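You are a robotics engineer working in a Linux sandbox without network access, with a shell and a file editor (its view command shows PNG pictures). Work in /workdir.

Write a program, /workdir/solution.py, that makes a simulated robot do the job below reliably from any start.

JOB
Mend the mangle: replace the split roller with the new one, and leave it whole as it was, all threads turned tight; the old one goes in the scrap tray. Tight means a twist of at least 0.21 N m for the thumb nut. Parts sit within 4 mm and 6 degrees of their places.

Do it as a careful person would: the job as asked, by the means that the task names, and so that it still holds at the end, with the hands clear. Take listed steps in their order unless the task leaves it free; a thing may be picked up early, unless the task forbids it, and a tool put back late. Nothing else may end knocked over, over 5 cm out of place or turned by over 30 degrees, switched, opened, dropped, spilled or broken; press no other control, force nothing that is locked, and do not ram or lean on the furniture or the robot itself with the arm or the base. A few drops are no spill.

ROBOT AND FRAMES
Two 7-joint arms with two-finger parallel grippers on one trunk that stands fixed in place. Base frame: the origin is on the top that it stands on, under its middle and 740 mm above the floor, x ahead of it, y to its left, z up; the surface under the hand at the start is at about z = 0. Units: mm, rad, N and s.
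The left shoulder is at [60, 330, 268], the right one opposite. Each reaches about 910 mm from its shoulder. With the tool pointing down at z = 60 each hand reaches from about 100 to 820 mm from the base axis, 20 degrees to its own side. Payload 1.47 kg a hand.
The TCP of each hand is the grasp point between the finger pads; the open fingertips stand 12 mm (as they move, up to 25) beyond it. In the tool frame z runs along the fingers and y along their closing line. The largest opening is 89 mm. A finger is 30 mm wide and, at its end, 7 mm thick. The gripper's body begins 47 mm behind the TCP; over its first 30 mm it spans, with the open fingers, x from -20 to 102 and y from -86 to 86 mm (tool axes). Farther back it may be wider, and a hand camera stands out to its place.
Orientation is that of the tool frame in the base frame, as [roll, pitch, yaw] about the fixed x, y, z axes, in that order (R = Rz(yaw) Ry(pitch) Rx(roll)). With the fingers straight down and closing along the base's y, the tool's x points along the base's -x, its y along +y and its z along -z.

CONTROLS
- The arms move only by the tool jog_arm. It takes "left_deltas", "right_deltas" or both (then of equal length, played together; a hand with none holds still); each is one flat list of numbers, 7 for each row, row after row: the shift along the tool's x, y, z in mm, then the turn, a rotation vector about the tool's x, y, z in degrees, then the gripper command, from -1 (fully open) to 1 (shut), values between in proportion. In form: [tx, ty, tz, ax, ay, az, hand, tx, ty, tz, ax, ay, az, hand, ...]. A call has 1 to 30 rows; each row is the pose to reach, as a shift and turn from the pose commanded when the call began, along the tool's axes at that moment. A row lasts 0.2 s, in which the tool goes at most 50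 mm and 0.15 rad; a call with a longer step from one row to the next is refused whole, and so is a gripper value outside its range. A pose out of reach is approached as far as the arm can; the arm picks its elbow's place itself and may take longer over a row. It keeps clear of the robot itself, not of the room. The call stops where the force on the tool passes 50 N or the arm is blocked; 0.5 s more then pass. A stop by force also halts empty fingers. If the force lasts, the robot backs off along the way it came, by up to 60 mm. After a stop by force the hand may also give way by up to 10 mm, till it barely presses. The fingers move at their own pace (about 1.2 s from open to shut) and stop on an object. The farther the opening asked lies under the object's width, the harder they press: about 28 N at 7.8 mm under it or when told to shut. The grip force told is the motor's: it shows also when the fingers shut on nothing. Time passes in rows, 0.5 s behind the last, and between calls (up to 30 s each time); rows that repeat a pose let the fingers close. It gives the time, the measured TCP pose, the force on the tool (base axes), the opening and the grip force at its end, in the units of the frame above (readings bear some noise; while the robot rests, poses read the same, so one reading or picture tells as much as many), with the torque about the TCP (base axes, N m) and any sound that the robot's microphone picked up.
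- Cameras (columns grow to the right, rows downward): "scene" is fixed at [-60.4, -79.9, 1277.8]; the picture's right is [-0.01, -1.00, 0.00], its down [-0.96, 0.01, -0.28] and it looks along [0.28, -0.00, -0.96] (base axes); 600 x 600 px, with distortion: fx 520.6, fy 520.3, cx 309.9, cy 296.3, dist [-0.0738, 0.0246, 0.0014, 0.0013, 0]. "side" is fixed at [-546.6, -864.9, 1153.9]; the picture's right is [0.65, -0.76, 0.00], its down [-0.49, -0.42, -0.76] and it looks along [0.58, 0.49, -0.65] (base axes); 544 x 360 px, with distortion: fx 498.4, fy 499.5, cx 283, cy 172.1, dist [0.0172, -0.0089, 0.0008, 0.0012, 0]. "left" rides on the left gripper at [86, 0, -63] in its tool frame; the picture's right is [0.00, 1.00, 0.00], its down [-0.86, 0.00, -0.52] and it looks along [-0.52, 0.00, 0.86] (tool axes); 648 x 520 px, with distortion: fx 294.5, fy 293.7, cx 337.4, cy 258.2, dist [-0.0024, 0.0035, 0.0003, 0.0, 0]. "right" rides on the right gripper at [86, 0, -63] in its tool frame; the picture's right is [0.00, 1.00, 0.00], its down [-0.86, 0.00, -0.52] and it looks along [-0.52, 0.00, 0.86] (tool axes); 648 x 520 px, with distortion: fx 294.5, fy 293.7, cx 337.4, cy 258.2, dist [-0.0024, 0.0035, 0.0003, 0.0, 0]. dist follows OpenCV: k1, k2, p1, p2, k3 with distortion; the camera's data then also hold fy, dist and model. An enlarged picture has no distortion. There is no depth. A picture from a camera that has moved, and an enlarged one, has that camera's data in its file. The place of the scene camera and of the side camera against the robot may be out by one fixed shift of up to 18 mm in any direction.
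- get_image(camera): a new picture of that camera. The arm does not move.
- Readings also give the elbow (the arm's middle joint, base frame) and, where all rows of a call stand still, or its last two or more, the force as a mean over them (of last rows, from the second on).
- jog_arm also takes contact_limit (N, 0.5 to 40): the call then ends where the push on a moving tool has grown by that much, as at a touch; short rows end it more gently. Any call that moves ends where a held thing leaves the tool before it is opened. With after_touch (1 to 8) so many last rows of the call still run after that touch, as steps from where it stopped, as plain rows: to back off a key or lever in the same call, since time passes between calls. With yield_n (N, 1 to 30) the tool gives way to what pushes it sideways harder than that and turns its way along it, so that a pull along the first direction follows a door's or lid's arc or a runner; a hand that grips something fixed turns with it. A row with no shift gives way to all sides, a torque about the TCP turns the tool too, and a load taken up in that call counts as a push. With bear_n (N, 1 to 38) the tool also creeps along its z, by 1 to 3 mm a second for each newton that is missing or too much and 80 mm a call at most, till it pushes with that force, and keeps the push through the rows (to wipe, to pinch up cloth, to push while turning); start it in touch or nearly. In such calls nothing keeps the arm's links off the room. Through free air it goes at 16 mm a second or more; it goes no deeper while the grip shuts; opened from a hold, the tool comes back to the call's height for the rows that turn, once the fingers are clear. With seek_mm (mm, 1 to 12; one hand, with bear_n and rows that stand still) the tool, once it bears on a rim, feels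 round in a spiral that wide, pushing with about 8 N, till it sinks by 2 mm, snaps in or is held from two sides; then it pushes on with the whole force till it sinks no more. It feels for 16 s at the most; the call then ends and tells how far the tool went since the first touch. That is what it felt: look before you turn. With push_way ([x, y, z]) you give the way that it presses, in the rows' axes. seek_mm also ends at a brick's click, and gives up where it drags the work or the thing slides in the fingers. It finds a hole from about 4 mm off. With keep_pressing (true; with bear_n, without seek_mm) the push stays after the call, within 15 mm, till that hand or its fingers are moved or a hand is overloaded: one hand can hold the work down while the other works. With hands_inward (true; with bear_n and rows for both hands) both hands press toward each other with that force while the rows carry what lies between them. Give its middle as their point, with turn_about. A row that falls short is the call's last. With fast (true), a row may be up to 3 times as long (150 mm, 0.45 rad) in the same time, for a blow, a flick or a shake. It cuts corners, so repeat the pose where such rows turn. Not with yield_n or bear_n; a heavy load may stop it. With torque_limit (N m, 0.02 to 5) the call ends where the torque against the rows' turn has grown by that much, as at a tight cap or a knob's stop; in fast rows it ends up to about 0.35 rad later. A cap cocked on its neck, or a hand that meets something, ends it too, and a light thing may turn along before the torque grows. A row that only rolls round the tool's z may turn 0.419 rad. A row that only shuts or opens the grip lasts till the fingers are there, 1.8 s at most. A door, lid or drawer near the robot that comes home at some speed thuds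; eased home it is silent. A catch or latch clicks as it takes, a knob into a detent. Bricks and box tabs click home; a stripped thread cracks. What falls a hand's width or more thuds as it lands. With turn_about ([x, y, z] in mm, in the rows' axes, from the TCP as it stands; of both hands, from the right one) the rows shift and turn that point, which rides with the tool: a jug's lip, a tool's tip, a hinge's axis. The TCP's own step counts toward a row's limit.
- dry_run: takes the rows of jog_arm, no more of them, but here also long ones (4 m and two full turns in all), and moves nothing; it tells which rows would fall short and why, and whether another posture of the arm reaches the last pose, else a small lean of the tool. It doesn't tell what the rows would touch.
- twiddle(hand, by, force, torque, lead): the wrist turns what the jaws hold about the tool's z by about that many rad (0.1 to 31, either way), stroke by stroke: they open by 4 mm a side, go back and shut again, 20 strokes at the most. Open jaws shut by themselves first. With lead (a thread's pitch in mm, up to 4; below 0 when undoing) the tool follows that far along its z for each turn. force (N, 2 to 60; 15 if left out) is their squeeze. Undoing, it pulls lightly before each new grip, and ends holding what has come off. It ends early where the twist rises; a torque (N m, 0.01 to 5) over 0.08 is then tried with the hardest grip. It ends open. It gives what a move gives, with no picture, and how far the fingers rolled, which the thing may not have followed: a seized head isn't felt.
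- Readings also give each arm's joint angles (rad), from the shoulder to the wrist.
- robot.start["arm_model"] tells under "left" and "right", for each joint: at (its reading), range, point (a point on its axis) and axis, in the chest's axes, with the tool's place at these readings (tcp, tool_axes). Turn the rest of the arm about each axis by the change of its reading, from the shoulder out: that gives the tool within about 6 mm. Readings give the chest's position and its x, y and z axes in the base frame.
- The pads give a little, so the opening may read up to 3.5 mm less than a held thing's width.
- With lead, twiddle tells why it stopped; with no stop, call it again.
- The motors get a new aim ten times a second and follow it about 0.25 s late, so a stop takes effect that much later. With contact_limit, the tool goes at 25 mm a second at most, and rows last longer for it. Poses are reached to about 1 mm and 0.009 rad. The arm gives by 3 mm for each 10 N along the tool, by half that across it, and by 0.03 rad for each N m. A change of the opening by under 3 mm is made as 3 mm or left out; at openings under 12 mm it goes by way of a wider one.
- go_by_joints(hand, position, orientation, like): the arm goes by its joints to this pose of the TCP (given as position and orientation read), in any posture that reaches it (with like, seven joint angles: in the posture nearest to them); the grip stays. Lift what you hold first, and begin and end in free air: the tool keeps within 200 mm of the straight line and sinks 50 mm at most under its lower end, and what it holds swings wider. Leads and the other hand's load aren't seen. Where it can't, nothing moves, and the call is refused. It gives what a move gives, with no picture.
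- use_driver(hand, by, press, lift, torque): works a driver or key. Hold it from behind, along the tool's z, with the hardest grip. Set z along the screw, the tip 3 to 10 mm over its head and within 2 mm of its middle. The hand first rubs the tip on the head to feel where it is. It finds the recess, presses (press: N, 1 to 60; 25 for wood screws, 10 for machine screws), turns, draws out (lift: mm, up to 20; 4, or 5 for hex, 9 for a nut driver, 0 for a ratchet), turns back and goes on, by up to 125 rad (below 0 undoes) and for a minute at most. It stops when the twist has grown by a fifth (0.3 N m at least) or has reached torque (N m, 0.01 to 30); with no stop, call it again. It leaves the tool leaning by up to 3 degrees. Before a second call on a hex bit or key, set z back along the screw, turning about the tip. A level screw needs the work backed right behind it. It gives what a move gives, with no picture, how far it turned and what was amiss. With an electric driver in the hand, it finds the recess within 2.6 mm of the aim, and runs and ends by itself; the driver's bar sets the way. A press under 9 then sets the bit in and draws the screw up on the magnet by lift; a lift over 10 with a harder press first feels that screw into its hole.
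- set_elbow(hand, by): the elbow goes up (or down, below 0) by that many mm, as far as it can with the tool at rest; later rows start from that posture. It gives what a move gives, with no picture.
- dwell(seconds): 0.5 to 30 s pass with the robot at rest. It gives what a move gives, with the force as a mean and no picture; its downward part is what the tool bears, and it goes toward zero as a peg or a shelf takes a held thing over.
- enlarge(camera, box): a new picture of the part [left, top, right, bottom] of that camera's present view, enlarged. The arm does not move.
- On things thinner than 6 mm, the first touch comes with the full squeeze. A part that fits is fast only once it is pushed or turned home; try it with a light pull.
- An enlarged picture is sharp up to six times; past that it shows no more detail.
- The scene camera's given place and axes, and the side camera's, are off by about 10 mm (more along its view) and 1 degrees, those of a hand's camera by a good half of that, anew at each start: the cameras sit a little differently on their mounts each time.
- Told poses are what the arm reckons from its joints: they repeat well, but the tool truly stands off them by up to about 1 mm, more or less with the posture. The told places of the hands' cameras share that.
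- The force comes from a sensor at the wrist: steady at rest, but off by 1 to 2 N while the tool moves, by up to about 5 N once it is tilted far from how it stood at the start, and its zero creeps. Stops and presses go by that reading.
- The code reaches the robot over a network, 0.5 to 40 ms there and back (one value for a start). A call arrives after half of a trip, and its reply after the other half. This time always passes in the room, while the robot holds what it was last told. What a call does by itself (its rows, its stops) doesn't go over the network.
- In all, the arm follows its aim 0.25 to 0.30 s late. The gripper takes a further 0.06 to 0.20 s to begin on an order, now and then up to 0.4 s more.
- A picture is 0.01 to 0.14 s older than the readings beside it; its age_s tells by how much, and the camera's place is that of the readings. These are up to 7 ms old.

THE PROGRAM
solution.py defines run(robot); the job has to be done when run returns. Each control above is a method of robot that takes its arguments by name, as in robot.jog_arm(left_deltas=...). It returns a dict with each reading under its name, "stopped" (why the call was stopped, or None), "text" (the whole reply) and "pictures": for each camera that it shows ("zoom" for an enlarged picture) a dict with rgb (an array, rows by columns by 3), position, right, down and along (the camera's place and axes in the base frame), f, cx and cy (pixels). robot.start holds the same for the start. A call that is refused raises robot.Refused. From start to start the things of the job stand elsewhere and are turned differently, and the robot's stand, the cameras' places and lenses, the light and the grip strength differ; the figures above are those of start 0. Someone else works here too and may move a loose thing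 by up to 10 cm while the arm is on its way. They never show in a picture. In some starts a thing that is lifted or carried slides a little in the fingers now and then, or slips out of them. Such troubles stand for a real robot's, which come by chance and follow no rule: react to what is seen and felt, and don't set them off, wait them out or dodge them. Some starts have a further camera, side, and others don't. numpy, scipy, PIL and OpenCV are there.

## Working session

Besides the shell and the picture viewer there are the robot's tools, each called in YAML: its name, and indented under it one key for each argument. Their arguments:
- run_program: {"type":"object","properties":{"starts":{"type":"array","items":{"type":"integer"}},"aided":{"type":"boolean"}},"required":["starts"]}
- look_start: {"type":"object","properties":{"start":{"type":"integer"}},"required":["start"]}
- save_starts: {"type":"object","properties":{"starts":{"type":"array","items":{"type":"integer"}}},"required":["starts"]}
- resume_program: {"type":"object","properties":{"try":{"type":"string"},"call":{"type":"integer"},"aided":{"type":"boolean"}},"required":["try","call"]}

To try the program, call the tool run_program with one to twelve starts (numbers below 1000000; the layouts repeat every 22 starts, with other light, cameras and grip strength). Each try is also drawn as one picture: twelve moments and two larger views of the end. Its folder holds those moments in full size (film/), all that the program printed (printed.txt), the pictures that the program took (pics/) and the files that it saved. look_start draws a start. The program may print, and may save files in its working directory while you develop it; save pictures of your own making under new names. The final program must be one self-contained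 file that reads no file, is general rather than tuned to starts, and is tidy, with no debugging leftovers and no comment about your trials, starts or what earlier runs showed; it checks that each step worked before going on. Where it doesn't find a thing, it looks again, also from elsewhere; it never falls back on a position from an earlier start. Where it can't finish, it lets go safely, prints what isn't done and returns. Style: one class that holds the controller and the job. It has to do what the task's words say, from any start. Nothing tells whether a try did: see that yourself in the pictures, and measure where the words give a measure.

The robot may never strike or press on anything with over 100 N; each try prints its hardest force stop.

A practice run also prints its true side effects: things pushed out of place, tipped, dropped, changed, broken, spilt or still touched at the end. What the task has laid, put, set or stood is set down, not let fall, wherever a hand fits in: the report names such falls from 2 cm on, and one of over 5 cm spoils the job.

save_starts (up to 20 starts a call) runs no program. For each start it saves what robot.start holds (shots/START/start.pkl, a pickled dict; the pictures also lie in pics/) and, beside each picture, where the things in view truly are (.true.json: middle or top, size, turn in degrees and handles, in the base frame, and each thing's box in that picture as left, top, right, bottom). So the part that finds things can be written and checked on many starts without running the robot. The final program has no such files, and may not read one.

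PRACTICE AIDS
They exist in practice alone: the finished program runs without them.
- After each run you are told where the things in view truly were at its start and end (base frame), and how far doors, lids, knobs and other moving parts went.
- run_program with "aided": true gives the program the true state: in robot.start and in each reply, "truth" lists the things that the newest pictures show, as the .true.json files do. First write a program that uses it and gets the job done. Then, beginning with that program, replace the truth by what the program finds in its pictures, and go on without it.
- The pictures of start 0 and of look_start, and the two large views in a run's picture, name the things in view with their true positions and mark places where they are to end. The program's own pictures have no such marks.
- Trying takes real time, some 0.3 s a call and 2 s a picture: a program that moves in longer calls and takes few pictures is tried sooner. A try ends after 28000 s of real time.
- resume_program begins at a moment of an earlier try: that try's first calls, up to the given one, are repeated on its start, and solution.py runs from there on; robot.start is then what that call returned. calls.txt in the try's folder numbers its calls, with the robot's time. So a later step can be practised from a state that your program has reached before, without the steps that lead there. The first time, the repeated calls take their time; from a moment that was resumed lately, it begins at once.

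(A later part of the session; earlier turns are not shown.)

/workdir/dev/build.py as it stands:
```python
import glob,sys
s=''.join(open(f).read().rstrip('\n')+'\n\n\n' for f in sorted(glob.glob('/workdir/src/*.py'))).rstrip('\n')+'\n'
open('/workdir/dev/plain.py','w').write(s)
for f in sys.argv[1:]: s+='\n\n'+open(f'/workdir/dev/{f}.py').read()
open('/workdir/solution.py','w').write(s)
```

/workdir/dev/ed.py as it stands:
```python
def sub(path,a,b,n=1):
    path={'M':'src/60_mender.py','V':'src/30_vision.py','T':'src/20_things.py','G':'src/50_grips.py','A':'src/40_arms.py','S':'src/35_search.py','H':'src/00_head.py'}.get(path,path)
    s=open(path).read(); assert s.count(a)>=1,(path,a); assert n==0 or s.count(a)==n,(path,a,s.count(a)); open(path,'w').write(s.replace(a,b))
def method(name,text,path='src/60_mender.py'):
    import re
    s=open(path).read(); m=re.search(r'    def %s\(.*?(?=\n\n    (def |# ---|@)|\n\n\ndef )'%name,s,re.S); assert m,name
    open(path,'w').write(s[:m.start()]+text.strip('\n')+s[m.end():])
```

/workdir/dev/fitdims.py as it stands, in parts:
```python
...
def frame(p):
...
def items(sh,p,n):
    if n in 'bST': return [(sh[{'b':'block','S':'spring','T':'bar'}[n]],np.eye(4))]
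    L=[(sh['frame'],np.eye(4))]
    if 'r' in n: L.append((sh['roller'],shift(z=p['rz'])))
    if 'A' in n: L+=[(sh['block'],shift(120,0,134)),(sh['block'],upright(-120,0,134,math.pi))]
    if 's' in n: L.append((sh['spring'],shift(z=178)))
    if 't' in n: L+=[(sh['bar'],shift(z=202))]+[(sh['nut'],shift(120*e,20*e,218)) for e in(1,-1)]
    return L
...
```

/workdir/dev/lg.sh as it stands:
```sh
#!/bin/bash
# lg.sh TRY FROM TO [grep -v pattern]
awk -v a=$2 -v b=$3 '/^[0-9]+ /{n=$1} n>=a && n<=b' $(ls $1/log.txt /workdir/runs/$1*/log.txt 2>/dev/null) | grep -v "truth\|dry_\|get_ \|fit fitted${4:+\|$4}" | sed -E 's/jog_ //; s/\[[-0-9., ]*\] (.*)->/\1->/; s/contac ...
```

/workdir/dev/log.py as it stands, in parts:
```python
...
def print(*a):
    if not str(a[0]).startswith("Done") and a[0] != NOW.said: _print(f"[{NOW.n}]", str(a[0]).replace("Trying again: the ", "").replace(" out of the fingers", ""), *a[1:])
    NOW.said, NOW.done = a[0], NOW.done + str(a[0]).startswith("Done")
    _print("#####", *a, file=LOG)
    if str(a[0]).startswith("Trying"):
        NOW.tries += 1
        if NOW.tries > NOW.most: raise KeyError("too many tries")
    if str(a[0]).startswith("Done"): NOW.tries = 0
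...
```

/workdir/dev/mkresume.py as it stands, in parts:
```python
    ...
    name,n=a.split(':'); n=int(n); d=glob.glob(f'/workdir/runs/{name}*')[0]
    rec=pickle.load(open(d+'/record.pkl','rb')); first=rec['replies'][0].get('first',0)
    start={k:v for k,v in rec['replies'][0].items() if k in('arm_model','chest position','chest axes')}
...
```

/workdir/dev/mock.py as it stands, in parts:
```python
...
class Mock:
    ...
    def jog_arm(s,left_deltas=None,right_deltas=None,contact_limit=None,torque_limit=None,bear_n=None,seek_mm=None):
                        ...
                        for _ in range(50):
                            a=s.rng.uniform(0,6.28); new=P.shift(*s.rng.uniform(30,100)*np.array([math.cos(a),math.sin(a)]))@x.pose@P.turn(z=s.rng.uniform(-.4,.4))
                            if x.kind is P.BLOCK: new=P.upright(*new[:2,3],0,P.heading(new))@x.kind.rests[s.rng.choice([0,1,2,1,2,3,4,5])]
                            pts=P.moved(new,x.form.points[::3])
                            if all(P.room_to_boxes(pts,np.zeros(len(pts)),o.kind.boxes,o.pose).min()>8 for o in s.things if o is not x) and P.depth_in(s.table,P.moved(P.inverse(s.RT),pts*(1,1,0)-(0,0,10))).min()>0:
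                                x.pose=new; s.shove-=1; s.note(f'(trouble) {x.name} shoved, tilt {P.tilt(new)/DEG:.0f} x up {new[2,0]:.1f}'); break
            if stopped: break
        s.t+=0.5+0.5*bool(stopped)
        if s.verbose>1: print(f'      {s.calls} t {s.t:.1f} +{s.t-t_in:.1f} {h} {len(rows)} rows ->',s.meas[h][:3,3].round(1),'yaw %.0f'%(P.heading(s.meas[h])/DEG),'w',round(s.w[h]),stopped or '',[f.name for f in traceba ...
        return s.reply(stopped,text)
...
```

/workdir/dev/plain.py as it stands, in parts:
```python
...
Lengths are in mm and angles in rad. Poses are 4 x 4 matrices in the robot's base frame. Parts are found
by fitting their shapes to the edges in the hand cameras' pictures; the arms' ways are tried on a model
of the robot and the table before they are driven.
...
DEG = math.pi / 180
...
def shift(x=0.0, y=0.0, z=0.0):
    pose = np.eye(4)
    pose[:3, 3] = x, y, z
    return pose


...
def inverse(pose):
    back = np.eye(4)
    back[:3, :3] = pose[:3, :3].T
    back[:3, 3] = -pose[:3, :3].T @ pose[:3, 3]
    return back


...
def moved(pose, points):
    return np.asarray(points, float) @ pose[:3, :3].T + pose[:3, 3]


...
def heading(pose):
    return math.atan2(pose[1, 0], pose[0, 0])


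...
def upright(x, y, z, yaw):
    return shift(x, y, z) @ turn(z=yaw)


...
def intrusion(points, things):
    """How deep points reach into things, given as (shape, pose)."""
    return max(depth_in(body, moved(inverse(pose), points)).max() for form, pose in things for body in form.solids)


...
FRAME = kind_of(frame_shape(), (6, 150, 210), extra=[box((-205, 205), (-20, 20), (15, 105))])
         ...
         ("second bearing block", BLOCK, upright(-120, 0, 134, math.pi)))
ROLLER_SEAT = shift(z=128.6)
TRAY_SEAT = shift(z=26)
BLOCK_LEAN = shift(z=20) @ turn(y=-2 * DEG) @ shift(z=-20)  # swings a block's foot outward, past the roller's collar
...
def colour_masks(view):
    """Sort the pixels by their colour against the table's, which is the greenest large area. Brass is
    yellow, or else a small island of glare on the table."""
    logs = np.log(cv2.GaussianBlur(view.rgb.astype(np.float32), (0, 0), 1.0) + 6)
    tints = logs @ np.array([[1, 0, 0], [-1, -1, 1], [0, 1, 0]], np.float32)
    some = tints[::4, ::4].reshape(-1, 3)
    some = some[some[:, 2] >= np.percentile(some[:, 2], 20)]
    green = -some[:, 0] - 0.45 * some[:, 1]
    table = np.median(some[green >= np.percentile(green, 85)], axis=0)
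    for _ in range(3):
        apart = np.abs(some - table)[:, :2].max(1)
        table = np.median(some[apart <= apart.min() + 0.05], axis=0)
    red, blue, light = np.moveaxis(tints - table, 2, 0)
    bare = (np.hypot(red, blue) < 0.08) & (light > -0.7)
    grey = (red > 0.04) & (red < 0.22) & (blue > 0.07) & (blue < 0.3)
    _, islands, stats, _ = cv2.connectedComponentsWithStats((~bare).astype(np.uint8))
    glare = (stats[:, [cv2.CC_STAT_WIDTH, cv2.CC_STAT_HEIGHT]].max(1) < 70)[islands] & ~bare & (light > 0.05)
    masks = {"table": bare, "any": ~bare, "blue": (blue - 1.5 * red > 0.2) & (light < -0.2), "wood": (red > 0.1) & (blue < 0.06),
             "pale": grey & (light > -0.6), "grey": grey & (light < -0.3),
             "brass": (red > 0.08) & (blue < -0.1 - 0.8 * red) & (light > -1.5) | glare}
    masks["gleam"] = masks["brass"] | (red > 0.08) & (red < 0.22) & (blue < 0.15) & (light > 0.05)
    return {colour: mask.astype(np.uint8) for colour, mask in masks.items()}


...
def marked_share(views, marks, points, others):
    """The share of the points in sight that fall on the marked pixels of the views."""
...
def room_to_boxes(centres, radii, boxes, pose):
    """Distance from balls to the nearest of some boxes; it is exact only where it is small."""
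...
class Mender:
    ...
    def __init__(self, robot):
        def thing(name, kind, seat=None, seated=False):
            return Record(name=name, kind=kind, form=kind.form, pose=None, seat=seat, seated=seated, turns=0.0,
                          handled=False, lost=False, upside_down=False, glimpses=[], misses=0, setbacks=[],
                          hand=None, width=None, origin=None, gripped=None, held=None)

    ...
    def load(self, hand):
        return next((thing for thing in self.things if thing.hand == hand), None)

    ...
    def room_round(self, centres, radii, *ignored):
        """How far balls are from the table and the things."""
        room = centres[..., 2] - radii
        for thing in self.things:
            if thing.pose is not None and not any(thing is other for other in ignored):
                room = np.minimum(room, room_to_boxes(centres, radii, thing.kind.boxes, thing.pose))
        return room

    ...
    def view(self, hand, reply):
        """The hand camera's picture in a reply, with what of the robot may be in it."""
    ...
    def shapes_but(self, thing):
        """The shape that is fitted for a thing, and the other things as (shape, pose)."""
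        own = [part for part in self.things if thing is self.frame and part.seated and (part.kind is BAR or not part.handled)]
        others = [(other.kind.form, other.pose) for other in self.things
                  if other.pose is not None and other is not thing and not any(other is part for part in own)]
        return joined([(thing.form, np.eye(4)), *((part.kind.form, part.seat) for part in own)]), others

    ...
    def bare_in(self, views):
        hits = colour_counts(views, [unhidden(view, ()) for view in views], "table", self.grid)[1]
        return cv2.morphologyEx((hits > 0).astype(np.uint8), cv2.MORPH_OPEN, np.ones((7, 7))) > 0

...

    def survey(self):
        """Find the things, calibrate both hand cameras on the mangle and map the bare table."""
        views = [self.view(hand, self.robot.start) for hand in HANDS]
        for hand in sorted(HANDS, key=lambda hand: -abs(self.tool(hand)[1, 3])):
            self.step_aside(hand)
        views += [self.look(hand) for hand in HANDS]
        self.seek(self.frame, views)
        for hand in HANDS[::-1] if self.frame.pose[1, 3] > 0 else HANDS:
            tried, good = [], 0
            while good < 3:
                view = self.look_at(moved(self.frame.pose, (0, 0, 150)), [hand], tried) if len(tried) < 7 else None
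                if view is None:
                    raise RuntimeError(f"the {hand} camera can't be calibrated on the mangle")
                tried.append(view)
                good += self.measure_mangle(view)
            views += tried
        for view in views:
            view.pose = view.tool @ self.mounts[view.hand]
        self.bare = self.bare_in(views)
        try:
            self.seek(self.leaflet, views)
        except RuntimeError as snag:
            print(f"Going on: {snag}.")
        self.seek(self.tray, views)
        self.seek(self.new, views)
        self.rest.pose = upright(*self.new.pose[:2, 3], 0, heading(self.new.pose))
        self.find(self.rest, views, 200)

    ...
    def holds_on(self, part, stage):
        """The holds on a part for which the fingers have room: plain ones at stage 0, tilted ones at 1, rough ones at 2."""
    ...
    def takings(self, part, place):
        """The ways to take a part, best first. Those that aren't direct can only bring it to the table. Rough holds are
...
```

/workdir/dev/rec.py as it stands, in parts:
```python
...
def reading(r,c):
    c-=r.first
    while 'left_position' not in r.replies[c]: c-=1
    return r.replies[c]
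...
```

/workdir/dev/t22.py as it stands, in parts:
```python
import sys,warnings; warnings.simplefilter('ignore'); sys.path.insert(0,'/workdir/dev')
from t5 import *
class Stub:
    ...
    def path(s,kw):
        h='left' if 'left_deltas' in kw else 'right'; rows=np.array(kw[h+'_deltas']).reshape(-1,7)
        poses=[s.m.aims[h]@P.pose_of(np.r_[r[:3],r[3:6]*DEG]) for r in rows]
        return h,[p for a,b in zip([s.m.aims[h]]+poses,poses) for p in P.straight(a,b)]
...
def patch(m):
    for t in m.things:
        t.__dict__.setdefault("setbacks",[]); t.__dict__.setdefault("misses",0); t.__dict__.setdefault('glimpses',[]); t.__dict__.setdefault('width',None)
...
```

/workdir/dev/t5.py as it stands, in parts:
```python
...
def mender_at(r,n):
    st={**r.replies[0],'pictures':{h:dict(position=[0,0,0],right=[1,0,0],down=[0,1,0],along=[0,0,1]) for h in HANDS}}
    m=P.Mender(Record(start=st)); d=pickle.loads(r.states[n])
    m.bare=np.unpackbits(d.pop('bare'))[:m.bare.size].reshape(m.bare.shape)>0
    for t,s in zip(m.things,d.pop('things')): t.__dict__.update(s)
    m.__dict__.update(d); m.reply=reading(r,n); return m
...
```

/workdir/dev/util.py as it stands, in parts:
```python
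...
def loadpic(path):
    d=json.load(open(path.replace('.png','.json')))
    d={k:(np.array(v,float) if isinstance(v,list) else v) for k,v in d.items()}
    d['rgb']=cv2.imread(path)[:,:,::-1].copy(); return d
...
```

View /workdir/pics/m.png

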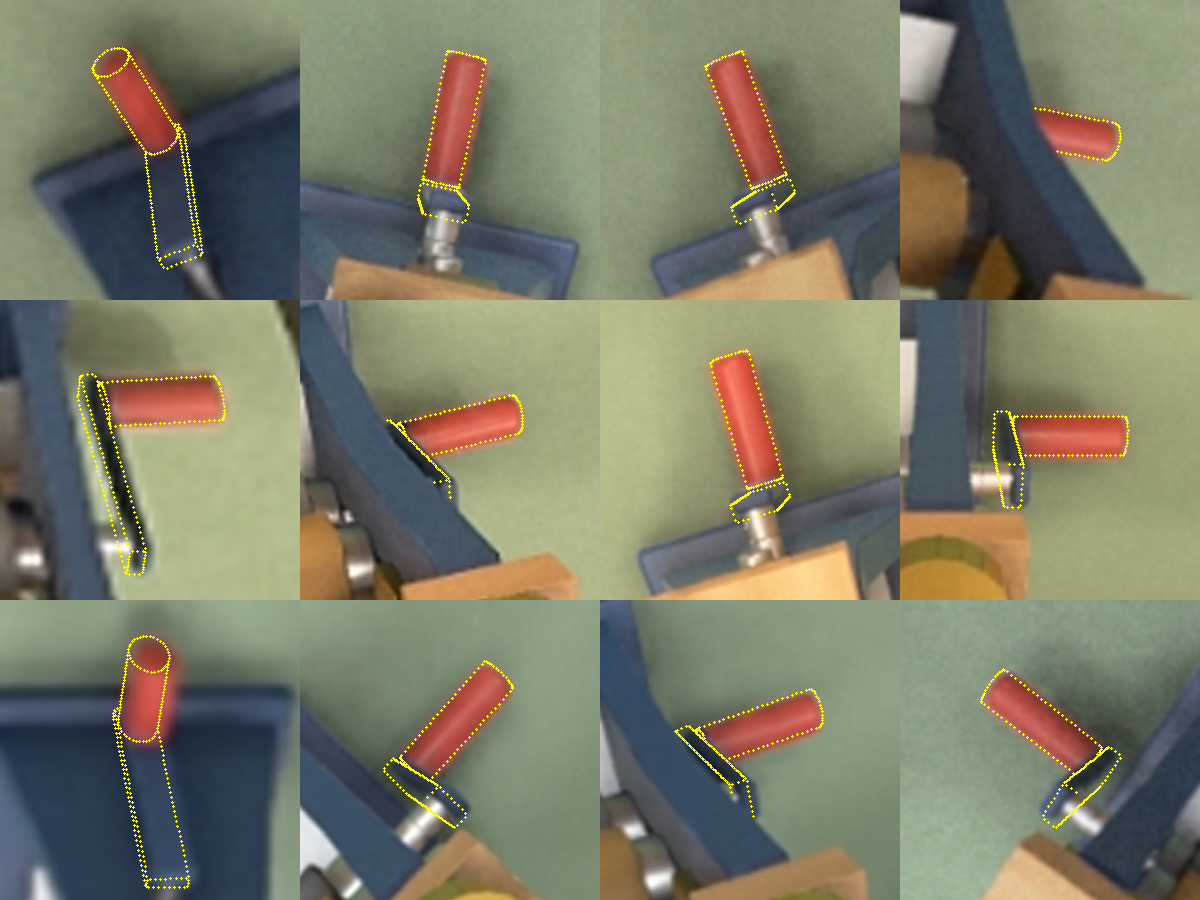

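```bash
cd /workdir && cat > /tmp/e3.py <<'E'
import sys; sys.path.insert(0,'dev')
from ed import sub
sub('S','''             "pale": grey & (light > -0.6), "grey": grey & (light < -0.3),
''','''             "pale": grey & (light > -0.6), "grey": grey & (light < -0.3), "red": red > 0.55,
''')
sub('T','''ROLLER_SEAT = shift(z=128.6)
''','''CRANK_BOXES = np.array([((128, -11, 19), (155, 11, 96)), ((155, -11, 19), (201, 11, 41))])  # its arm and its handle
ROLLER_SEAT = shift(z=128.6)
''')
sub('M','''            return Record(name=name, kind=kind, form=kind.form, pose=None, seat=seat, seated=seated, turns=0.0,
                          handled=False, lost=False, upside_down=False, glimpses=[], misses=0, setbacks=[],
''','''            return Record(name=name, kind=kind, form=kind.form, boxes=kind.boxes, pose=None, seat=seat, seated=seated,
                          turns=0.0, handled=False, lost=False, upside_down=False, glimpses=[], misses=0, setbacks=[],
''')
sub('M','''room = np.minimum(room, room_to_boxes(centres, radii, thing.kind.boxes, thing.pose))''','''room = np.minimum(room, room_to_boxes(centres, radii, thing.boxes, thing.pose))''')
sub('M','''    def survey(self):
''','''    def find_crank(self, views):
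        """Tell by its red handle at which end the crank is. Till then the hands leave room for it at both ends."""
        marks, things = [view.colours["red"] for view in views], [(self.frame.form, self.frame.pose), *self.shapes_but(self.frame)[1]]
        handle = np.linspace((160, 0, 30), (190, 0, 30), 7)
        ends = [end for end in (1, -1) if marked_share(views, marks, moved(self.frame.pose, handle * (end, 1, 1)), things) > 0.3]
        if len(ends) == 1:
            self.frame.boxes = np.r_[FRAME.boxes[:-1], np.sort(CRANK_BOXES * (*ends, 1, 1), axis=1)]

    def survey(self):
''')
sub('M','''        self.bare = self.bare_in(views)
        try:''','''        self.bare = self.bare_in(views)
        self.find_crank(views)
        try:''')
E
python3 /tmp/e3.py && python3 dev/build.py && awk 'length>130' dev/plain.py; cat > /tmp/d7.py <<'E'
import sys; sys.path.insert(0,'/workdir/dev')
from t22 import *
import glob,os
for d in sorted(glob.glob('/workdir/runs/0[34][079]_*')):
    name=os.path.basename(d)
    if not os.path.exists(d+'/record.pkl') or name<'037': continue
    r=load(name); c0=min(f['n'] for f in r.fits if f['name']=='TRAY')
    m=mender_at(r,c0+1); patch(m); views=[]
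    for (c,h),f in r.files.items():
        if c<=c0:
            m.reply=reading(r,c); views.append(m.view(h,{'pictures':{h:loadpic(f)}}))
    marks=[v.colours['red'] for v in views]; things=[(m.frame.form,m.frame.pose),*m.shapes_but(m.frame)[1]]
    handle=np.linspace((160,0,30),(190,0,30),7)
    print(name,len(views),['%.2f'%P.marked_share(views,marks,moved(m.frame.pose,handle*(e,1,1)),things) for e in (1,-1)],'%.0f'%(heading(m.frame.pose)/DEG))
E
python3 /tmp/d7.py
```

```text
        marks, things = [view.colours["red"] for view in views], [(self.frame.form, self.frame.pose), *self.shapes_but(self.frame)[1]]
037_start148 10 ['0.84', '0.00'] 14
037_start149 10 ['0.00', '0.80'] 77
037_start150 10 ['0.00', '0.97'] 99
037_start151 10 ['0.00', '1.00'] 109
037_start152 10 ['0.00', '0.86'] 83
037_start153 10 ['0.00', '0.87'] 96
037_start154 10 ['0.00', '1.00'] 94
037_start155 10 ['0.00', '0.91'] 97
037_start156 10 ['0.00', '0.83'] 80
037_start157 10 ['0.00', '0.86'] 82
037_start158 10 ['0.00', '0.87'] 89
037_start159 10 ['0.00', '1.00'] 101
039_start160 10 ['0.80', '0.00'] 20
039_start161 10 ['0.00', '1.00'] 106
039_start162 10 ['0.00', '1.00'] 98
039_start163 10 ['0.00', '1.00'] 99
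039_start164 10 ['0.00', '1.00'] 172
039_start165 10 ['0.00', '0.88'] 65
039_start166 10 ['0.97', '0.00'] 6
039_start167 10 ['0.00', '1.00'] 65
039_start168 10 ['0.00', '0.97'] 100
039_start169 10 ['0.00', '1.00'] 109
039_start170 10 ['0.88', '0.00'] 15
039_start171 10 ['0.00', '0.80'] 77
040_start170 10 ['0.88', '0.00'] 15
040_start172 10 ['0.00', '1.00'] 99
040_start173 10 ['0.00', '1.00'] 109
040_start174 10 ['0.00', '0.86'] 83
040_start175 10 ['0.00', '0.87'] 96
040_start176 10 ['0.00', '0.97'] 94
040_start177 10 ['0.00', '0.91'] 97
040_start178 10 ['0.00', '0.92'] 80
040_start179 10 ['0.00', '0.86'] 82
040_start180 10 ['0.00', '0.85'] 89
040_start181 10 ['0.00', '1.00'] 101
040_start182 10 ['0.90', '0.00'] 20
```

```bash
cd /workdir && python3 - <<'E'
import sys; sys.path.insert(0,'dev')
from ed import sub
sub('M','''        marks, things = [view.colours["red"] for view in views], [(self.frame.form, self.frame.pose), *self.shapes_but(self.frame)[1]]
        handle = np.linspace((160, 0, 30), (190, 0, 30), 7)
''','''        marks, handle = [view.colours["red"] for view in views], np.linspace((160, 0, 30), (190, 0, 30), 7)
        things = [(thing.form, thing.pose) for thing in self.things if thing.pose is not None]
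''')
E
python3 dev/build.py; awk 'length>130' dev/plain.py; cat > dev/t24.py <<'E'
"""coverage of takings for parts dropped near the mangle: t24.py KINDINDEX N SEED"""
import sys; sys.path.insert(0,'/workdir/dev')
from t22 import *
ki,N,seed=map(int,sys.argv[1:4]); rnd=np.random.default_rng(seed)
L=[('040_start173',-1),('039_start162',-1),('040_start170',1),('040_start178',-1),('040_start176',-1),('039_start165',-1)]
ms=[]
for name,end in L:
    r=load(name); m=mender_at(r,58 if '173' in name else 45); patch(m); Stub(m,False)
    for t in m.things: t.hand=None; t.boxes=t.kind.boxes
    m.frame.boxes=np.r_[P.FRAME.boxes[:-1],np.sort(P.CRANK_BOXES*(end,1,1),axis=1)]; m.end=end
    for t in m.things[4:ki]: t.seated=False; t.pose=None
    ms.append((name,m))
bad=0;out=[]
for i in range(N):
    name,m=ms[i%len(ms)]; part=m.things[ki]; part.seated=False; part.handled=True; part.misses=2; k=part.kind
    while True:
        x,y=rnd.uniform(-260,260),rnd.uniform(-170,170); ri=rnd.integers(len(k.rests))
        z=12*(abs(x)<125 and abs(y)<66)
        if k is P.NUT and z and ri==1: continue
        pose=m.frame.pose@upright(x,y,z,rnd.uniform(0,6.3))@shift(*-(k.rests[ri]@np.r_[k.middle,1])[:2])@k.rests[ri]
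        part.pose=None
        pts=moved(pose,k.form.points)
        if P.intrusion(pts,[(t.form,t.pose) for t in m.things if t.pose is not None])<0.2 and room_to_boxes(pts,np.zeros(len(pts)),m.frame.boxes[-2:],m.frame.pose).min()>0 and (np.linalg.norm(pts[:,:2],axis=1).min()>55): break
    part.pose=pose; t0=time.time()
    n=len(m.takings(part,None))
    if not n:
        bad+=1; print(name[-3:],'x*crank %.0f y %.0f'%(x*m.end,y*m.end),'z',z,'rest',ri,'at',pose[:2,3].round(),'yaw %.0f'%(heading(inverse(m.frame.pose)@pose)/DEG),'holds',[len(m.holds_on(part,s)) for s in range(3)],flush=True)
print('bad',bad,'of',N)
E
export OMP_NUM_THREADS=1; (timeout 500 python3 dev/t24.py 4 150 1 > /tmp/o1.txt 2>&1 &  timeout 500 python3 dev/t24.py 8 120 2 > /tmp/o2.txt 2>&1; wait); cat /tmp/o1.txt /tmp/o2.txt
```

```text
162 x*crank 47 y -17 z 12 rest 0 at [165. -78.] yaw -88 holds [0, 0, 0]
178 x*crank -6 y -86 z 0 rest 2 at [143. 266.] yaw 53 holds [0, 0, 28]
165 x*crank 132 y -91 z 0 rest 2 at [92.  8.] yaw 76 holds [9, 0, 70]
165 x*crank 82 y -15 z 12 rest 2 at [182.  21.] yaw -0 holds [0, 0, 0]
173 x*crank 126 y -89 z 0 rest 0 at [ 149. -253.] yaw 46 holds [1, 12, 68]
162 x*crank 64 y 27 z 12 rest 2 at [211. -89.] yaw -120 holds [0, 0, 0]
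176 x*crank -245 y -93 z 0 rest 0 at [ 42. 278.] yaw -86 holds [12, 80, 400]
162 x*crank 62 y 40 z 12 rest 2 at [224. -85.] yaw 6 holds [0, 0, 0]
162 x*crank -32 y 38 z 12 rest 2 at [209.   8.] yaw -142 holds [0, 0, 0]
165 x*crank 163 y -59 z 0 rest 0 at [108. -33.] yaw -154 holds [0, 9, 48]
173 x*crank 178 y -154 z 0 rest 2 at [ 105. -323.] yaw -176 holds [46, 0, 400]
178 x*crank -19 y 17 z 12 rest 0 at [247. 262.] yaw -14 holds [0, 0, 0]
176 x*crank -236 y -101 z 0 rest 1 at [ 29. 275.] yaw -55 holds [63, 0, 96]
165 x*crank -69 y -40 z 12 rest 0 at [224. 168.] yaw -69 holds [0, 0, 0]
178 x*crank 1 y 26 z 12 rest 2 at [252. 241.] yaw -11 holds [0, 0, 0]
176 x*crank -77 y -29 z 12 rest 0 at [117. 114.] yaw 19 holds [0, 0, 0]
165 x*crank 3 y -8 z 12 rest 0 at [222.  90.] yaw -165 holds [0, 0, 0]
170 x*crank -8 y -42 z 12 rest 0 at [ 486. -156.] yaw -135 holds [0, 0, 0]
176 x*crank 12 y 39 z 12 rest 0 at [190.  30.] yaw 90 holds [0, 0, 0]
170 x*crank -93 y 14 z 12 rest 0 at [ 390. -124.] yaw 127 holds [0, 0, 0]
173 x*crank 64 y 15 z 12 rest 2 at [ 227. -161.] yaw -38 holds [0, 0, 0]
170 x*crank -152 y 21 z 0 rest 1 at [ 338. -129.] yaw -79 holds [3, 0, 0]
176 x*crank -91 y 27 z 12 rest 0 at [171. 132.] yaw 9 holds [0, 0, 0]
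176 x*crank 39 y -12 z 12 rest 0 at [142.  -1.] yaw -144 holds [0, 0, 0]
176 x*crank -174 y -6 z 0 rest 1 at [142. 214.] yaw -170 holds [0, 0, 66]
165 x*crank -22 y 1 z 12 rest 0 at [241. 109.] yaw 75 holds [0, 0, 0]
162 x*crank -66 y -66 z 12 rest 2 at [124.  14.] yaw -38 holds [10, 0, 60]
176 x*crank 76 y -49 z 12 rest 3 at [132. -44.] yaw 67 holds [9, 0, 21]
165 x*crank 114 y -105 z 0 rest 5 at [81. 36.] yaw -108 holds [29, 0, 198]
178 x*crank -63 y -144 z 0 rest 2 at [ 71. 341.] yaw 171 holds [61, 0, 398]
```

```bash
cd /workdir && W=200 dev/lg.sh 040_start177 176 215 "fit measure\|mangle (" | head -50;  W=200 dev/lg.sh 040_start177 386 425 "fit measure\|mangle (" | head -50
```

```text
176 t328 L take>move 3r -> [297.6,-222.4,84.9] (-24.1 -0.1 -72.2) F[0.3,-0.8,-0.2] T[0.1,-0.02,-0.02] w56.0 
177 t331 L take>move 10r {'cl': 5} -> [279.1,-228.5,41.6] (-23.9 -0.2 -72.2) F[0.4,1.3,2.8] T[0.09,-0.12,0.05] w56.3 
 fit has_stayed ROLLER [178] (273.2 -230.3 29.1 | 0.0 0.1 107.8) moved [ 0.07 0.61 -0.56] [ 0.01 -0.08 -0.1 ] share 0.95 n 101
179 t333 L take>grip 1r -> [278.0,-228.8,41.7] (-24.2 -0.1 -72.3) F[-0.32,1.17,2.94] T[0.0,-0.03,0.03] w43.5 
180 t334 L rise>move 3r -> [278.4,-227.8,99.5] (-24.0 0.0 -72.2) F[0.2,0.0,-6.0] T[0.02,-0.03,0.02] w43.5 
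181 t339 L take>lower 22r {'cl': 8} -> [278.6,-228.6,41.8] (-24.0 -0.1 -72.2) F[-0.2,1.4,-1.9] T[0.03,-0.08,0.04] w43.5 
182 t340 L withdraw>grip 1r -> [278.4,-228.4,41.8] (-24.0 -0.1 -72.2) F[0.09,0.32,-0.95] T[0.0,-0.03,0.02] w56.0 
183 t342 L let_go>withdraw 4r -> [309.4,-218.2,113.7] (-24.0 -0.2 -72.2) F[0.2,0.3,-0.1] T[-0.03,-0.02,0.03] w56.0 
185 t346 L look_at>go 18r -> [408.9,-151.9,338.8] (-0.1 0.1 30.1) F[0.1,0.1,-0.2] T[-0.02,0.01,0.0] w56.0 
 find new roller True 260 [186] (274.0 -227.7 29.3 | 0.0 -0.3 107.5) was (274.0 -230.1 30.8 | 24.0 0.1 107.8) shares [0.84]
 find roller rest True 150 [186] (353.4 -250.4 0.0 | 0.0 0.0 179.7) was (349.9 -249.6 0.0 | 0.0 0.0 179.8) shares [0.69,0.67,0.66]
 find leaf spring True 150 [186] (424.2 -35.9 0.0 | -0.0 -0.0 67.6) was (424.0 -36.0 0.0 | 0.0 0.0 67.3) shares [0.81,0.47]
 find second bearing block True 150 [186] (328.6 -59.1 0.0 | 0.0 0.0 -112.9) was (328.0 -60.0 0.0 | 0.0 0.0 -112.8) shares [0.87,0.86,0.84]
##### Trying again: something else came up with the new roller.
188 t351 L approach>go 14r -> [280.7,-250.7,120.8] (-0.1 0.6 -72.5) F[-0.2,0.2,-0.3] T[-0.03,-0.04,0.0] w56.0 
 find new roller True 150 [189] (274.0 -229.5 29.4 | 0.0 0.1 107.8) was (274.0 -227.7 29.3 | 0.0 -0.3 107.5) shares [0.88]
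191 t353 L take>move 3r -> [263.3,-194.8,89.3] (-0.1 -0.1 -72.3) F[-0.1,0.2,-0.3] T[-0.03,0.0,0.0] w56.0 
192 t355 L take>move 10r {'cl': 5} -> [263.7,-195.4,41.4] (-0.1 0.0 -72.4) F[0.0,0.0,-0.2] T[-0.02,0.01,0.0] w56.0 
 fit has_stayed ROLLER [193] (273.9 -229.2 29.3 | -0.0 0.1 107.8) moved [ 0.27 0.02 -0.07] [-0. -0.06 0. ] share 0.99 n 92
194 t357 L take>grip 1r -> [263.4,-195.7,42.6] (-0.1 -0.1 -72.3) F[-0.22,-0.15,-0.07] T[0.04,0.0,0.0] w43.5 
195 t359 L rise>move 3r -> [263.5,-196.0,102.0] (-0.1 0.3 -72.3) F[0.1,0.1,-5.8] T[0.16,0.08,0.0] w43.5 
197 t363 L carry>go 15r -> [162.1,236.7,286.8] (0.0 0.0 -82.8) F[-0.2,0.5,-5.7] T[0.13,0.01,-0.01] w43.5 
199 t364 L feel_in>move 2r -> [232.1,280.3,289.4] (-0.1 -0.2 -82.6) F[-0.3,-0.3,-5.5] T[0.23,-0.03,0.0] w43.5 
200 t366 L feel_in>move 5r -> [232.9,280.3,223.8] (0.0 -0.1 -82.6) F[-0.1,0.0,-5.6] T[0.18,0.02,0.0] w43.5 
201 t372 L feel_in>lower 30r {'cl': 4} -> [232.6,280.8,141.9] (-0.0 -0.1 -82.7) F[0.3,-0.4,-5.4] T[0.2,-0.01,-0.03] w43.5 STOP 30
202 t374 L withdraw>grip 1r -> [232.6,279.8,142.0] (-0.0 -0.1 -82.7) F[0.0,0.16,-1.2] T[0.0,-0.02,0.0] w56.0 
203 t375 L let_go>withdraw 4r -> [232.3,280.0,221.9] (-0.0 -0.1 -82.7) F[0.2,0.2,0.3] T[-0.03,0.02,0.0] w56.0 
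 fit sits ROLLER [204] (237.4 245.3 128.9 | 0.0 -0.0 97.3) moved [0.22 0.01 0.22] [-0. -0.02 0.06] share 0.80 n 126
 fit sits ROLLER [204] (237.5 245.2 129.1 | 0.0 0.0 97.3) moved [ 0.04 -0. 0.41] [-0.01 0.01 0.07] share 0.80 n 126
##### Done: put in the new roller.
206 t380 L approach>go 15r -> [329.9,-58.3,136.1] (-0.3 0.0 -22.8) F[-0.2,-0.2,-0.1] T[0.02,-0.03,0.0] w41.2 
 find second bearing block True 150 [207] (328.2 -60.3 0.0 | 0.0 0.0 -112.1) was (328.6 -59.1 0.0 | 0.0 0.0 -112.9) shares [0.85,0.71,0.7]
209 t381 L take>move 2r -> [327.8,-60.3,102.1] (0.1 0.0 -22.1) F[-0.1,0.0,0.1] T[0.0,-0.02,0.01] w41.2 
210 t383 L take>move 10r {'cl': 5} -> [328.1,-60.0,55.9] (0.1 0.0 -22.1) F[0.2,0.1,0.0] T[-0.02,0.04,0.01] w41.2 
 fit has_stayed BLOCK [211] (328.0 -60.2 -0.9 | -0.1 0.1 -112.4) moved [-0.02 -0.29 -0.85] [-0.07 0.06 -0.36] share 0.84 n 190
212 t385 L take>grip 1r -> [328.1,-60.0,56.1] (0.2 0.0 -22.1) F[0.13,-0.01,0.15] T[-0.02,0.01,0.01] w29.3 
213 t386 L rise>move 3r -> [327.9,-59.7,115.6] (0.1 0.0 -22.1) F[-0.2,0.0,-1.6] T[0.0,-0.02,0.0] w29.3 
215 t389 L carry>go 9r -> [252.4,126.5,309.5] (-0.2 0.1 7.1) F[0.3,-0.2,-1.7] T[0.02,0.05,0.0] w29.3 
386 t642 L screw_on>stroke 30r {'tl': 0.1} -> [200.4,363.3,250.8] (0.4 -0.5 136.0) F[-4.0,5.7,-0.5] T[0.22,-0.06,0.03] w28.7 
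387 t653 L screw_on>stroke 30r {'tl': 0.1} -> [201.2,363.2,249.7] (0.5 0.0 136.3) F[0.1,4.0,-0.3] T[0.07,0.0,-0.02] w28.7 
388 t662 L screw_on>stroke 30r {'tl': 0.1} -> [201.3,363.2,250.0] (0.6 -0.1 135.8) F[-0.6,3.3,1.3] T[0.2,-0.12,-0.03] w29.3 
389 t664 L screw_on>stroke 30r {'tl': 0.1} -> [201.1,362.0,249.0] (0.6 -0.6 -176.3) F[0.1,0.2,-0.5] T[-0.03,0.02,0.0] w39.1 TEXT left hand out of reach,approached as far as the arm can: row 4 (row 4: 
390 t665 L screw_on>stroke 21r {'tl': 0.1} -> [201.2,362.0,249.0] (0.6 -0.5 -176.4) F[-0.1,0.2,-0.6] T[-0.04,-0.02,0.0] w39.1 TEXT left hand out of reach,approached as far as the arm can: row 2 (row 2
391 t666 L screw_on>stroke 19r {'tl': 0.1} -> [201.2,362.0,249.0] (0.6 -0.5 -176.4) F[0.0,0.0,-0.7] T[0.0,0.0,0.0] w39.1 TEXT left hand out of reach,approached as far as the arm can: row 2 (row 2: the
392 t667 L screw_on>stroke 18r {'tl': 0.1} -> [201.2,362.0,249.0] (0.6 -0.5 -176.4) F[-0.3,0.1,-0.6] T[-0.02,-0.03,0.01] w39.1 TEXT left hand out of reach,approached as far as the arm can: row 2 (row 
393 t668 L screw_on>stroke 17r {'tl': 0.1} -> [201.2,362.0,249.0] (0.6 -0.5 -176.4) F[-0.2,0.3,-0.3] T[-0.05,-0.03,0.0] w39.1 TEXT left hand out of reach,approached as far as the arm can: row 2 (row 2
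394 t668 L screw_on>stroke 16r {'tl': 0.1} -> [201.2,362.0,249.0] (0.6 -0.5 -176.4) F[0.1,0.3,-0.5] T[-0.05,0.02,0.0] w39.1 TEXT left hand out of reach,approached as far as the arm can: row 2 (row 2: 
395 t669 L screw_on>stroke 14r {'tl': 0.1} -> [201.2,362.0,249.0] (0.6 -0.5 -176.4) F[-0.1,0.2,-0.4] T[-0.03,-0.01,0.0] w39.1 TEXT left hand out of reach,approached as far as the arm can: row 2 (row 2
396 t670 L screw_on>stroke 13r {'tl': 0.1} -> [201.2,362.0,249.0] (0.6 -0.5 -176.4) F[-0.2,0.1,-0.7] T[-0.01,-0.02,0.0] w39.1 TEXT left hand out of reach,approached as far as the arm can: row 2 (row 2
397 t671 L screw_on>stroke 12r {'tl': 0.1} -> [201.2,362.0,249.0] (0.6 -0.5 -176.4) F[-0.1,0.1,-0.5] T[-0.03,-0.01,0.0] w39.1 TEXT left hand out of reach,approached as far as the arm can: row 2 (row 2
##### Trying again: the left hand has no room to turn the first thumb nut.
398 t672 L withdraw>grip 1r -> [201.2,362.0,249.0] (0.6 -0.5 -176.4) F[-0.04,0.16,-0.47] T[0.0,-0.01,0.0] w42.3 
399 t674 L let_go>withdraw 4r -> [200.4,363.4,329.6] (0.6 -0.5 -176.4) F[0.2,0.2,-0.3] T[-0.03,0.03,0.0] w42.3 
400 t674 L back_off>grip 1r -> [200.5,363.3,329.5] (0.6 -0.5 -176.4) F[0.01,0.16,-0.52] T[-0.04,0.01,0.0] w42.3 
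402 t676 L bring>back_off 3r -> [200.4,364.1,404.5] (0.6 -0.5 -176.5) F[0.3,-0.1,-0.4] T[0.0,0.04,0.0] w42.3 
404 t677 L approach>go 5r -> [201.7,362.9,332.3] (0.8 -0.3 156.9) F[-0.3,0.3,-0.1] T[-0.04,-0.03,0.01] w42.3 
407 t678 L take>move 2r -> [202.2,361.8,285.5] (0.1 -0.2 157.0) F[-0.1,0.2,0.0] T[-0.04,-0.01,0.0] w42.3 
408 t681 L take>move 8r {'cl': 5} -> [203.4,362.3,249.0] (0.1 -0.2 157.0) F[0.0,0.2,-0.4] T[-0.04,0.0,0.0] w42.3 
409 t682 L take>grip 1r -> [203.3,362.1,249.2] (0.2 -0.1 157.3) F[-0.46,-0.78,0.04] T[-0.09,0.02,0.02] w29.6 
```

```bash
cd /workdir && cat /tmp/o1.txt | wc -l; tail -1 /tmp/o1.txt /tmp/o2.txt; awk '/^[0-9]+ /{n=$1} n>=378 && n<=391' runs/040_start177/log.txt | grep -v " fit \|mangle (" | cut -c1-520; python3 - <<'E'
import sys; sys.path.insert(0,'/workdir/dev')
from t22 import *
r=load('040_start177')
for n in range(376,392):
    x=r.replies[n]
    if 'left_joint angles' in x: print(n,x['left_joint angles'],x['left_elbow'])
E
W=200 dev/lg.sh 040_start177 409 470 "fit measure\|mangle (" | cut -c1-130
```

```text
26
378 t0 L get_ carry>look 
379 t625 L jog_ feel_in>move 1r [-0.6, 0.0, -0.6, -0.0, 0.1, -0.0]  -> [202.9, 362.7, 282.9] (-0.2 0.3 -52.8) F[0.2, 0.1, -1.1] T[-0.02, 0.03, 0.0] w29.3 
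380 t626 L jog_ feel_in>move 2r [0.0, 0.1, 17.1, 0.0, 0.0, -0.0]  -> [201.9, 362.7, 266.3] (0.0 -0.3 -52.9) F[0.1, -0.3, -1.1] T[0.04, 0.03, 0.0] w29.3 
381 t628 L jog_ feel_in>lower 10r [0.2, -0.1, 16.7, -0.0, -0.1, -0.0] {'contact_limit': 4} -> [203.0, 362.7, 262.9] (-0.1 -0.3 -52.9) F[-0.4, 0.0, 0.0] T[-0.01, 0.02, 0.0] w29.3 STOP 5 
382 t632 L jog_ refit>feel_in 1r [0.0, 0.0, 0.0, 0.0, 0.0, 0.0] {'bear_n': 6, 'seek_mm': 3} -> [200.9, 362.7, 252.7] (-0.8 -0.2 -52.8) F[-1.42, -0.47, 3.08] T[0.0, -0.03, 0.01] w29.3 STOP 1 (left hand): it sank and bears again, or is held from two sides; the commanded pose is now the measured one
383 t0 L dry_ swing>in_reach 14 rows ok
384 t0 L dry_ swing>in_reach 15 rows ok
385 t634 L jog_ screw_on>stroke 9r [0.0, 0.0, 0.5, 0.0, 0.0, 171.3] {'torque_limit': 0.1} -> [201.8, 362.4, 251.9] (0.3 0.1 135.7) F[2.9, 0.3, -2.6] T[0.01, 0.0, 0.02] w29.3 
386 t642 L jog_ screw_on>stroke 30r [0.0, 0.0, 0.9, 0.0, 0.0, -0.2] {'torque_limit': 0.1} -> [200.4, 363.3, 250.8] (0.4 -0.5 136.0) F[-4.0, 5.7, -0.5] T[0.22, -0.06, 0.03] w28.7 
387 t653 L jog_ screw_on>stroke 30r [0.0, 0.0, 0.9, 0.0, 0.0, 0.1] {'torque_limit': 0.1} -> [201.2, 363.2, 249.7] (0.5 0.0 136.3) F[0.1, 4.0, -0.3] T[0.07, 0.0, -0.02] w28.7 
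388 t662 L jog_ screw_on>stroke 30r [0.0, 0.0, 0.9, 0.0, 0.0, 0.4] {'torque_limit': 0.1} -> [201.3, 363.2, 250.0] (0.6 -0.1 135.8) F[-0.6, 3.3, 1.3] T[0.2, -0.12, -0.03] w29.3 
389 t664 L jog_ screw_on>stroke 30r [0.0, 0.0, 0.9, 0.0, 0.0, -0.1] {'torque_limit': 0.1} -> [201.1, 362.0, 249.0] (0.6 -0.6 -176.3) F[0.1, 0.2, -0.5] T[-0.03, 0.02, 0.0] w39.1  TEXT left hand out of reach, approached as far as the arm can: row 4 (row 4: the arm would meet the robot's body; short by 0.0 mm and 0.401 rad)
390 t665 L jog_ screw_on>stroke 21r [0.0, 0.0, 0.6, 0.0, 0.0, -11.5] {'torque_limit': 0.1} -> [201.2, 362.0, 249.0] (0.6 -0.5 -176.4) F[-0.1, 0.2, -0.6] T[-0.04, -0.02, 0.0] w39.1  TEXT left hand out of reach, approached as far as the arm can: row 2 (row 2: the arm would meet the robot's body; short by 0.0 mm and 0.384 rad)
391 t666 L jog_ screw_on>stroke 19r [0.0, 0.0, 0.5, 0.0, 0.0, -23.0] {'torque_limit': 0.1} -> [201.2, 362.0, 249.0] (0.6 -0.5 -176.4) F[0.0, 0.0, -0.7] T[0.0, 0.0, 0.0] w39.1  TEXT left hand out of reach, approached as far as the arm can: row 2 (row 2: the arm would meet the robot's body; short by 0.0 mm and 0.419 rad)
377 [0.084, -1.255, -0.141, 2.69, -0.138, 1.71, -0.901] [-201.0, 359.1, 408.2]
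379 [0.082, -1.255, -0.145, 2.688, -0.14, 1.71, -0.902] [-200.9, 359.1, 409.1]
380 [0.077, -1.295, -0.157, 2.747, -0.148, 1.681, -0.906] [-205.9, 359.0, 397.9]
381 [0.077, -1.293, -0.161, 2.756, -0.15, 1.672, -0.906] [-205.9, 359.0, 397.9]
382 [0.073, -1.306, -0.169, 2.786, -0.154, 1.665, -0.906] [-207.8, 358.0, 394.9]
385 [1.203, -1.735, -0.494, 2.704, -0.572, 2.11, -2.948] [-23.9, 615.9, 265.9]
386 [1.306, -1.782, -0.494, 2.691, -0.585, 2.176, -2.85] [5.9, 621.9, 252.2]
387 [1.41, -1.843, -0.482, 2.683, -0.593, 2.236, -2.752] [37.0, 625.0, 234.1]
388 [1.499, -1.881, -0.468, 2.67, -0.595, 2.286, -2.683] [61.9, 624.0, 222.8]
389 [1.194, -1.74, -0.504, 2.709, -0.572, 2.108, -2.112] [-24.9, 614.9, 263.9]
390 [1.196, -1.74, -0.504, 2.709, -0.574, 2.108, -2.114] [-24.9, 614.9, 263.9]
391 [1.196, -1.74, -0.504, 2.709, -0.574, 2.108, -2.114] [-24.9, 614.9, 263.9]
409 t682 L take>grip 1r -> [203.3,362.1,249.2] (0.2 -0.1 157.3) F[-0.46,-0.78,0.04] T[-0.09,0.02,0.02] w29.6 
439 t685 L unscrew>stroke 7r -> [202.1,362.6,249.4] (0.4 -0.2 168.4) F[-2.8,-0.6,0.6] T[-0.04,0.07,-0.02] w29.6 
440 t689 L unscrew>stroke 8r -> [202.0,362.7,249.4] (0.3 -0.2 168.8) F[-3.0,0.0,1.0] T[-0.06,0.09,-0.03] w29.6 
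441 t692 L unscrew>stroke 8r -> [202.6,362.5,249.9] (0.1 -0.1 168.9) F[-2.4,0.6,0.4] T[-0.09,0.16,-0.03] w29.9 
442 t696 L unscrew>stroke 8r -> [202.6,362.5,249.3] (0.2 -0.3 168.5) F[-2.7,0.7,0.4] T[-0.02,0.09,-0.03] w29.9 
443 t699 L unscrew>stroke 8r -> [202.1,362.3,250.2] (-0.0 -0.4 168.9) F[-3.0,0.1,1.1] T[-0.07,0.07,-0.03] w29.9 
444 t703 L unscrew>stroke 8r -> [202.5,362.3,250.4] (0.2 -0.1 168.7) F[-2.9,0.1,0.6] T[-0.05,0.15,-0.03] w29.9 
445 t706 L unscrew>stroke 8r -> [202.6,362.4,251.1] (0.3 -0.3 168.8) F[-2.1,-0.6,2.3] T[-0.06,0.03,0.0] w29.6 
446 t709 L unscrew>stroke 8r -> [203.1,362.1,250.8] (0.2 -0.3 168.6) F[-2.3,0.5,0.5] T[-0.09,0.07,-0.04] w29.3 
447 t712 L unscrew>stroke 8r -> [202.3,362.4,251.3] (0.2 -0.1 168.9) F[-2.9,0.1,0.7] T[-0.04,0.07,-0.03] w28.7 
448 t716 L unscrew>stroke 8r -> [202.7,362.3,251.2] (0.3 -0.3 168.6) F[-3.2,1.5,1.7] T[-0.09,0.09,-0.02] w29.3 
449 t720 L unscrew>stroke 8r -> [202.8,362.3,251.4] (0.2 -0.3 168.9) F[-2.8,0.6,0.7] T[-0.06,0.09,-0.03] w29.6 
450 t723 L unscrew>stroke 8r -> [202.2,362.2,251.6] (0.3 -0.3 168.4) F[-2.4,0.7,0.2] T[-0.04,0.07,-0.03] w29.6 
451 t727 L unscrew>stroke 8r -> [202.5,362.0,251.9] (0.1 -0.3 169.0) F[-2.3,0.9,0.2] T[-0.14,0.16,-0.04] w29.6 
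452 t730 L unscrew>stroke 8r -> [202.2,362.2,252.1] (0.3 -0.3 168.7) F[-2.6,1.0,0.4] T[-0.07,0.08,-0.03] w29.9 
453 t734 L unscrew>stroke 8r -> [202.5,362.2,252.4] (0.2 -0.3 168.8) F[-2.4,1.5,0.6] T[-0.05,0.12,-0.03] w29.9 
454 t737 L unscrew>stroke 8r -> [202.7,362.2,252.5] (0.3 0.0 168.7) F[0.7,0.8,0.2] T[-0.05,0.11,-0.03] w29.9 
455 t741 L unscrew>stroke 8r -> [202.4,362.2,252.6] (0.2 -0.1 168.6) F[-2.7,1.3,0.7] T[-0.13,0.19,-0.03] w29.9 
456 t744 L unscrew>stroke 8r -> [202.7,362.2,252.8] (0.2 -0.2 168.7) F[-2.7,1.2,0.9] T[-0.02,0.04,-0.04] w29.6 
457 t748 L unscrew>stroke 8r -> [202.9,362.1,252.9] (0.1 -0.3 169.1) F[-2.7,1.5,0.3] T[-0.07,0.07,-0.03] w29.3 
458 t752 L unscrew>stroke 8r -> [202.3,362.3,253.1] (0.2 -0.2 168.4) F[-2.8,0.1,-0.4] T[-0.04,-0.05,-0.03] w28.7 
459 t755 L unscrew>stroke 8r -> [202.9,361.8,253.5] (-0.2 0.0 168.9) F[0.2,0.3,0.4] T[-0.06,-0.01,0.0] w29.3 
460 t756 L take>unscrew 5r {'cl': 5} -> [202.6,361.8,256.3] (-0.1 0.0 169.2) F[0.0,0.2,-1.1] T[-0.05,0.0,-0.01] w29.3 
461 t757 L rise>move 3r {'cl': 8.6} -> [203.1,361.9,267.4] (-0.1 0.0 169.2) F[0.0,0.3,-1.2] T[-0.05,0.01,-0.01] w29.3 
462 t758 L rise>move 1r -> [202.8,361.9,282.2] (-0.1 0.0 169.2) F[0.0,0.3,-1.2] T[-0.06,0.0,-0.01] w29.3 
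464 t760 L carry>go 3r -> [202.6,362.0,281.8] (0.0 0.1 157.5) F[0.0,0.3,-0.9] T[-0.05,0.01,-0.01] w29.3 
466 t761 L feel_in>move 1r -> [205.2,361.2,283.1] (0.0 0.1 157.6) F[-0.1,0.3,-1.0] T[-0.05,-0.01,0.0] w29.3 
467 t762 L feel_in>move 2r -> [204.5,361.0,266.3] (0.0 0.1 157.1) F[0.1,0.5,-0.8] T[-0.08,0.01,0.0] w29.3 
468 t763 L feel_in>lower 10r {'cl': 4} -> [204.9,361.9,263.6] (0.0 0.1 157.1) F[-0.1,0.2,-0.1] T[-0.05,0.0,-0.01] w29.3 STOP 4 
469 t767 L refit>feel_in 1r {'bear_n': 6,'seek_mm': 3} -> [203.0,362.1,253.5] (0.3 -0.4 157.1) F[-1.14,-0.11,3.0] T[-0.04,0.0,0.0]tail: option used in invalid context -- 1
```

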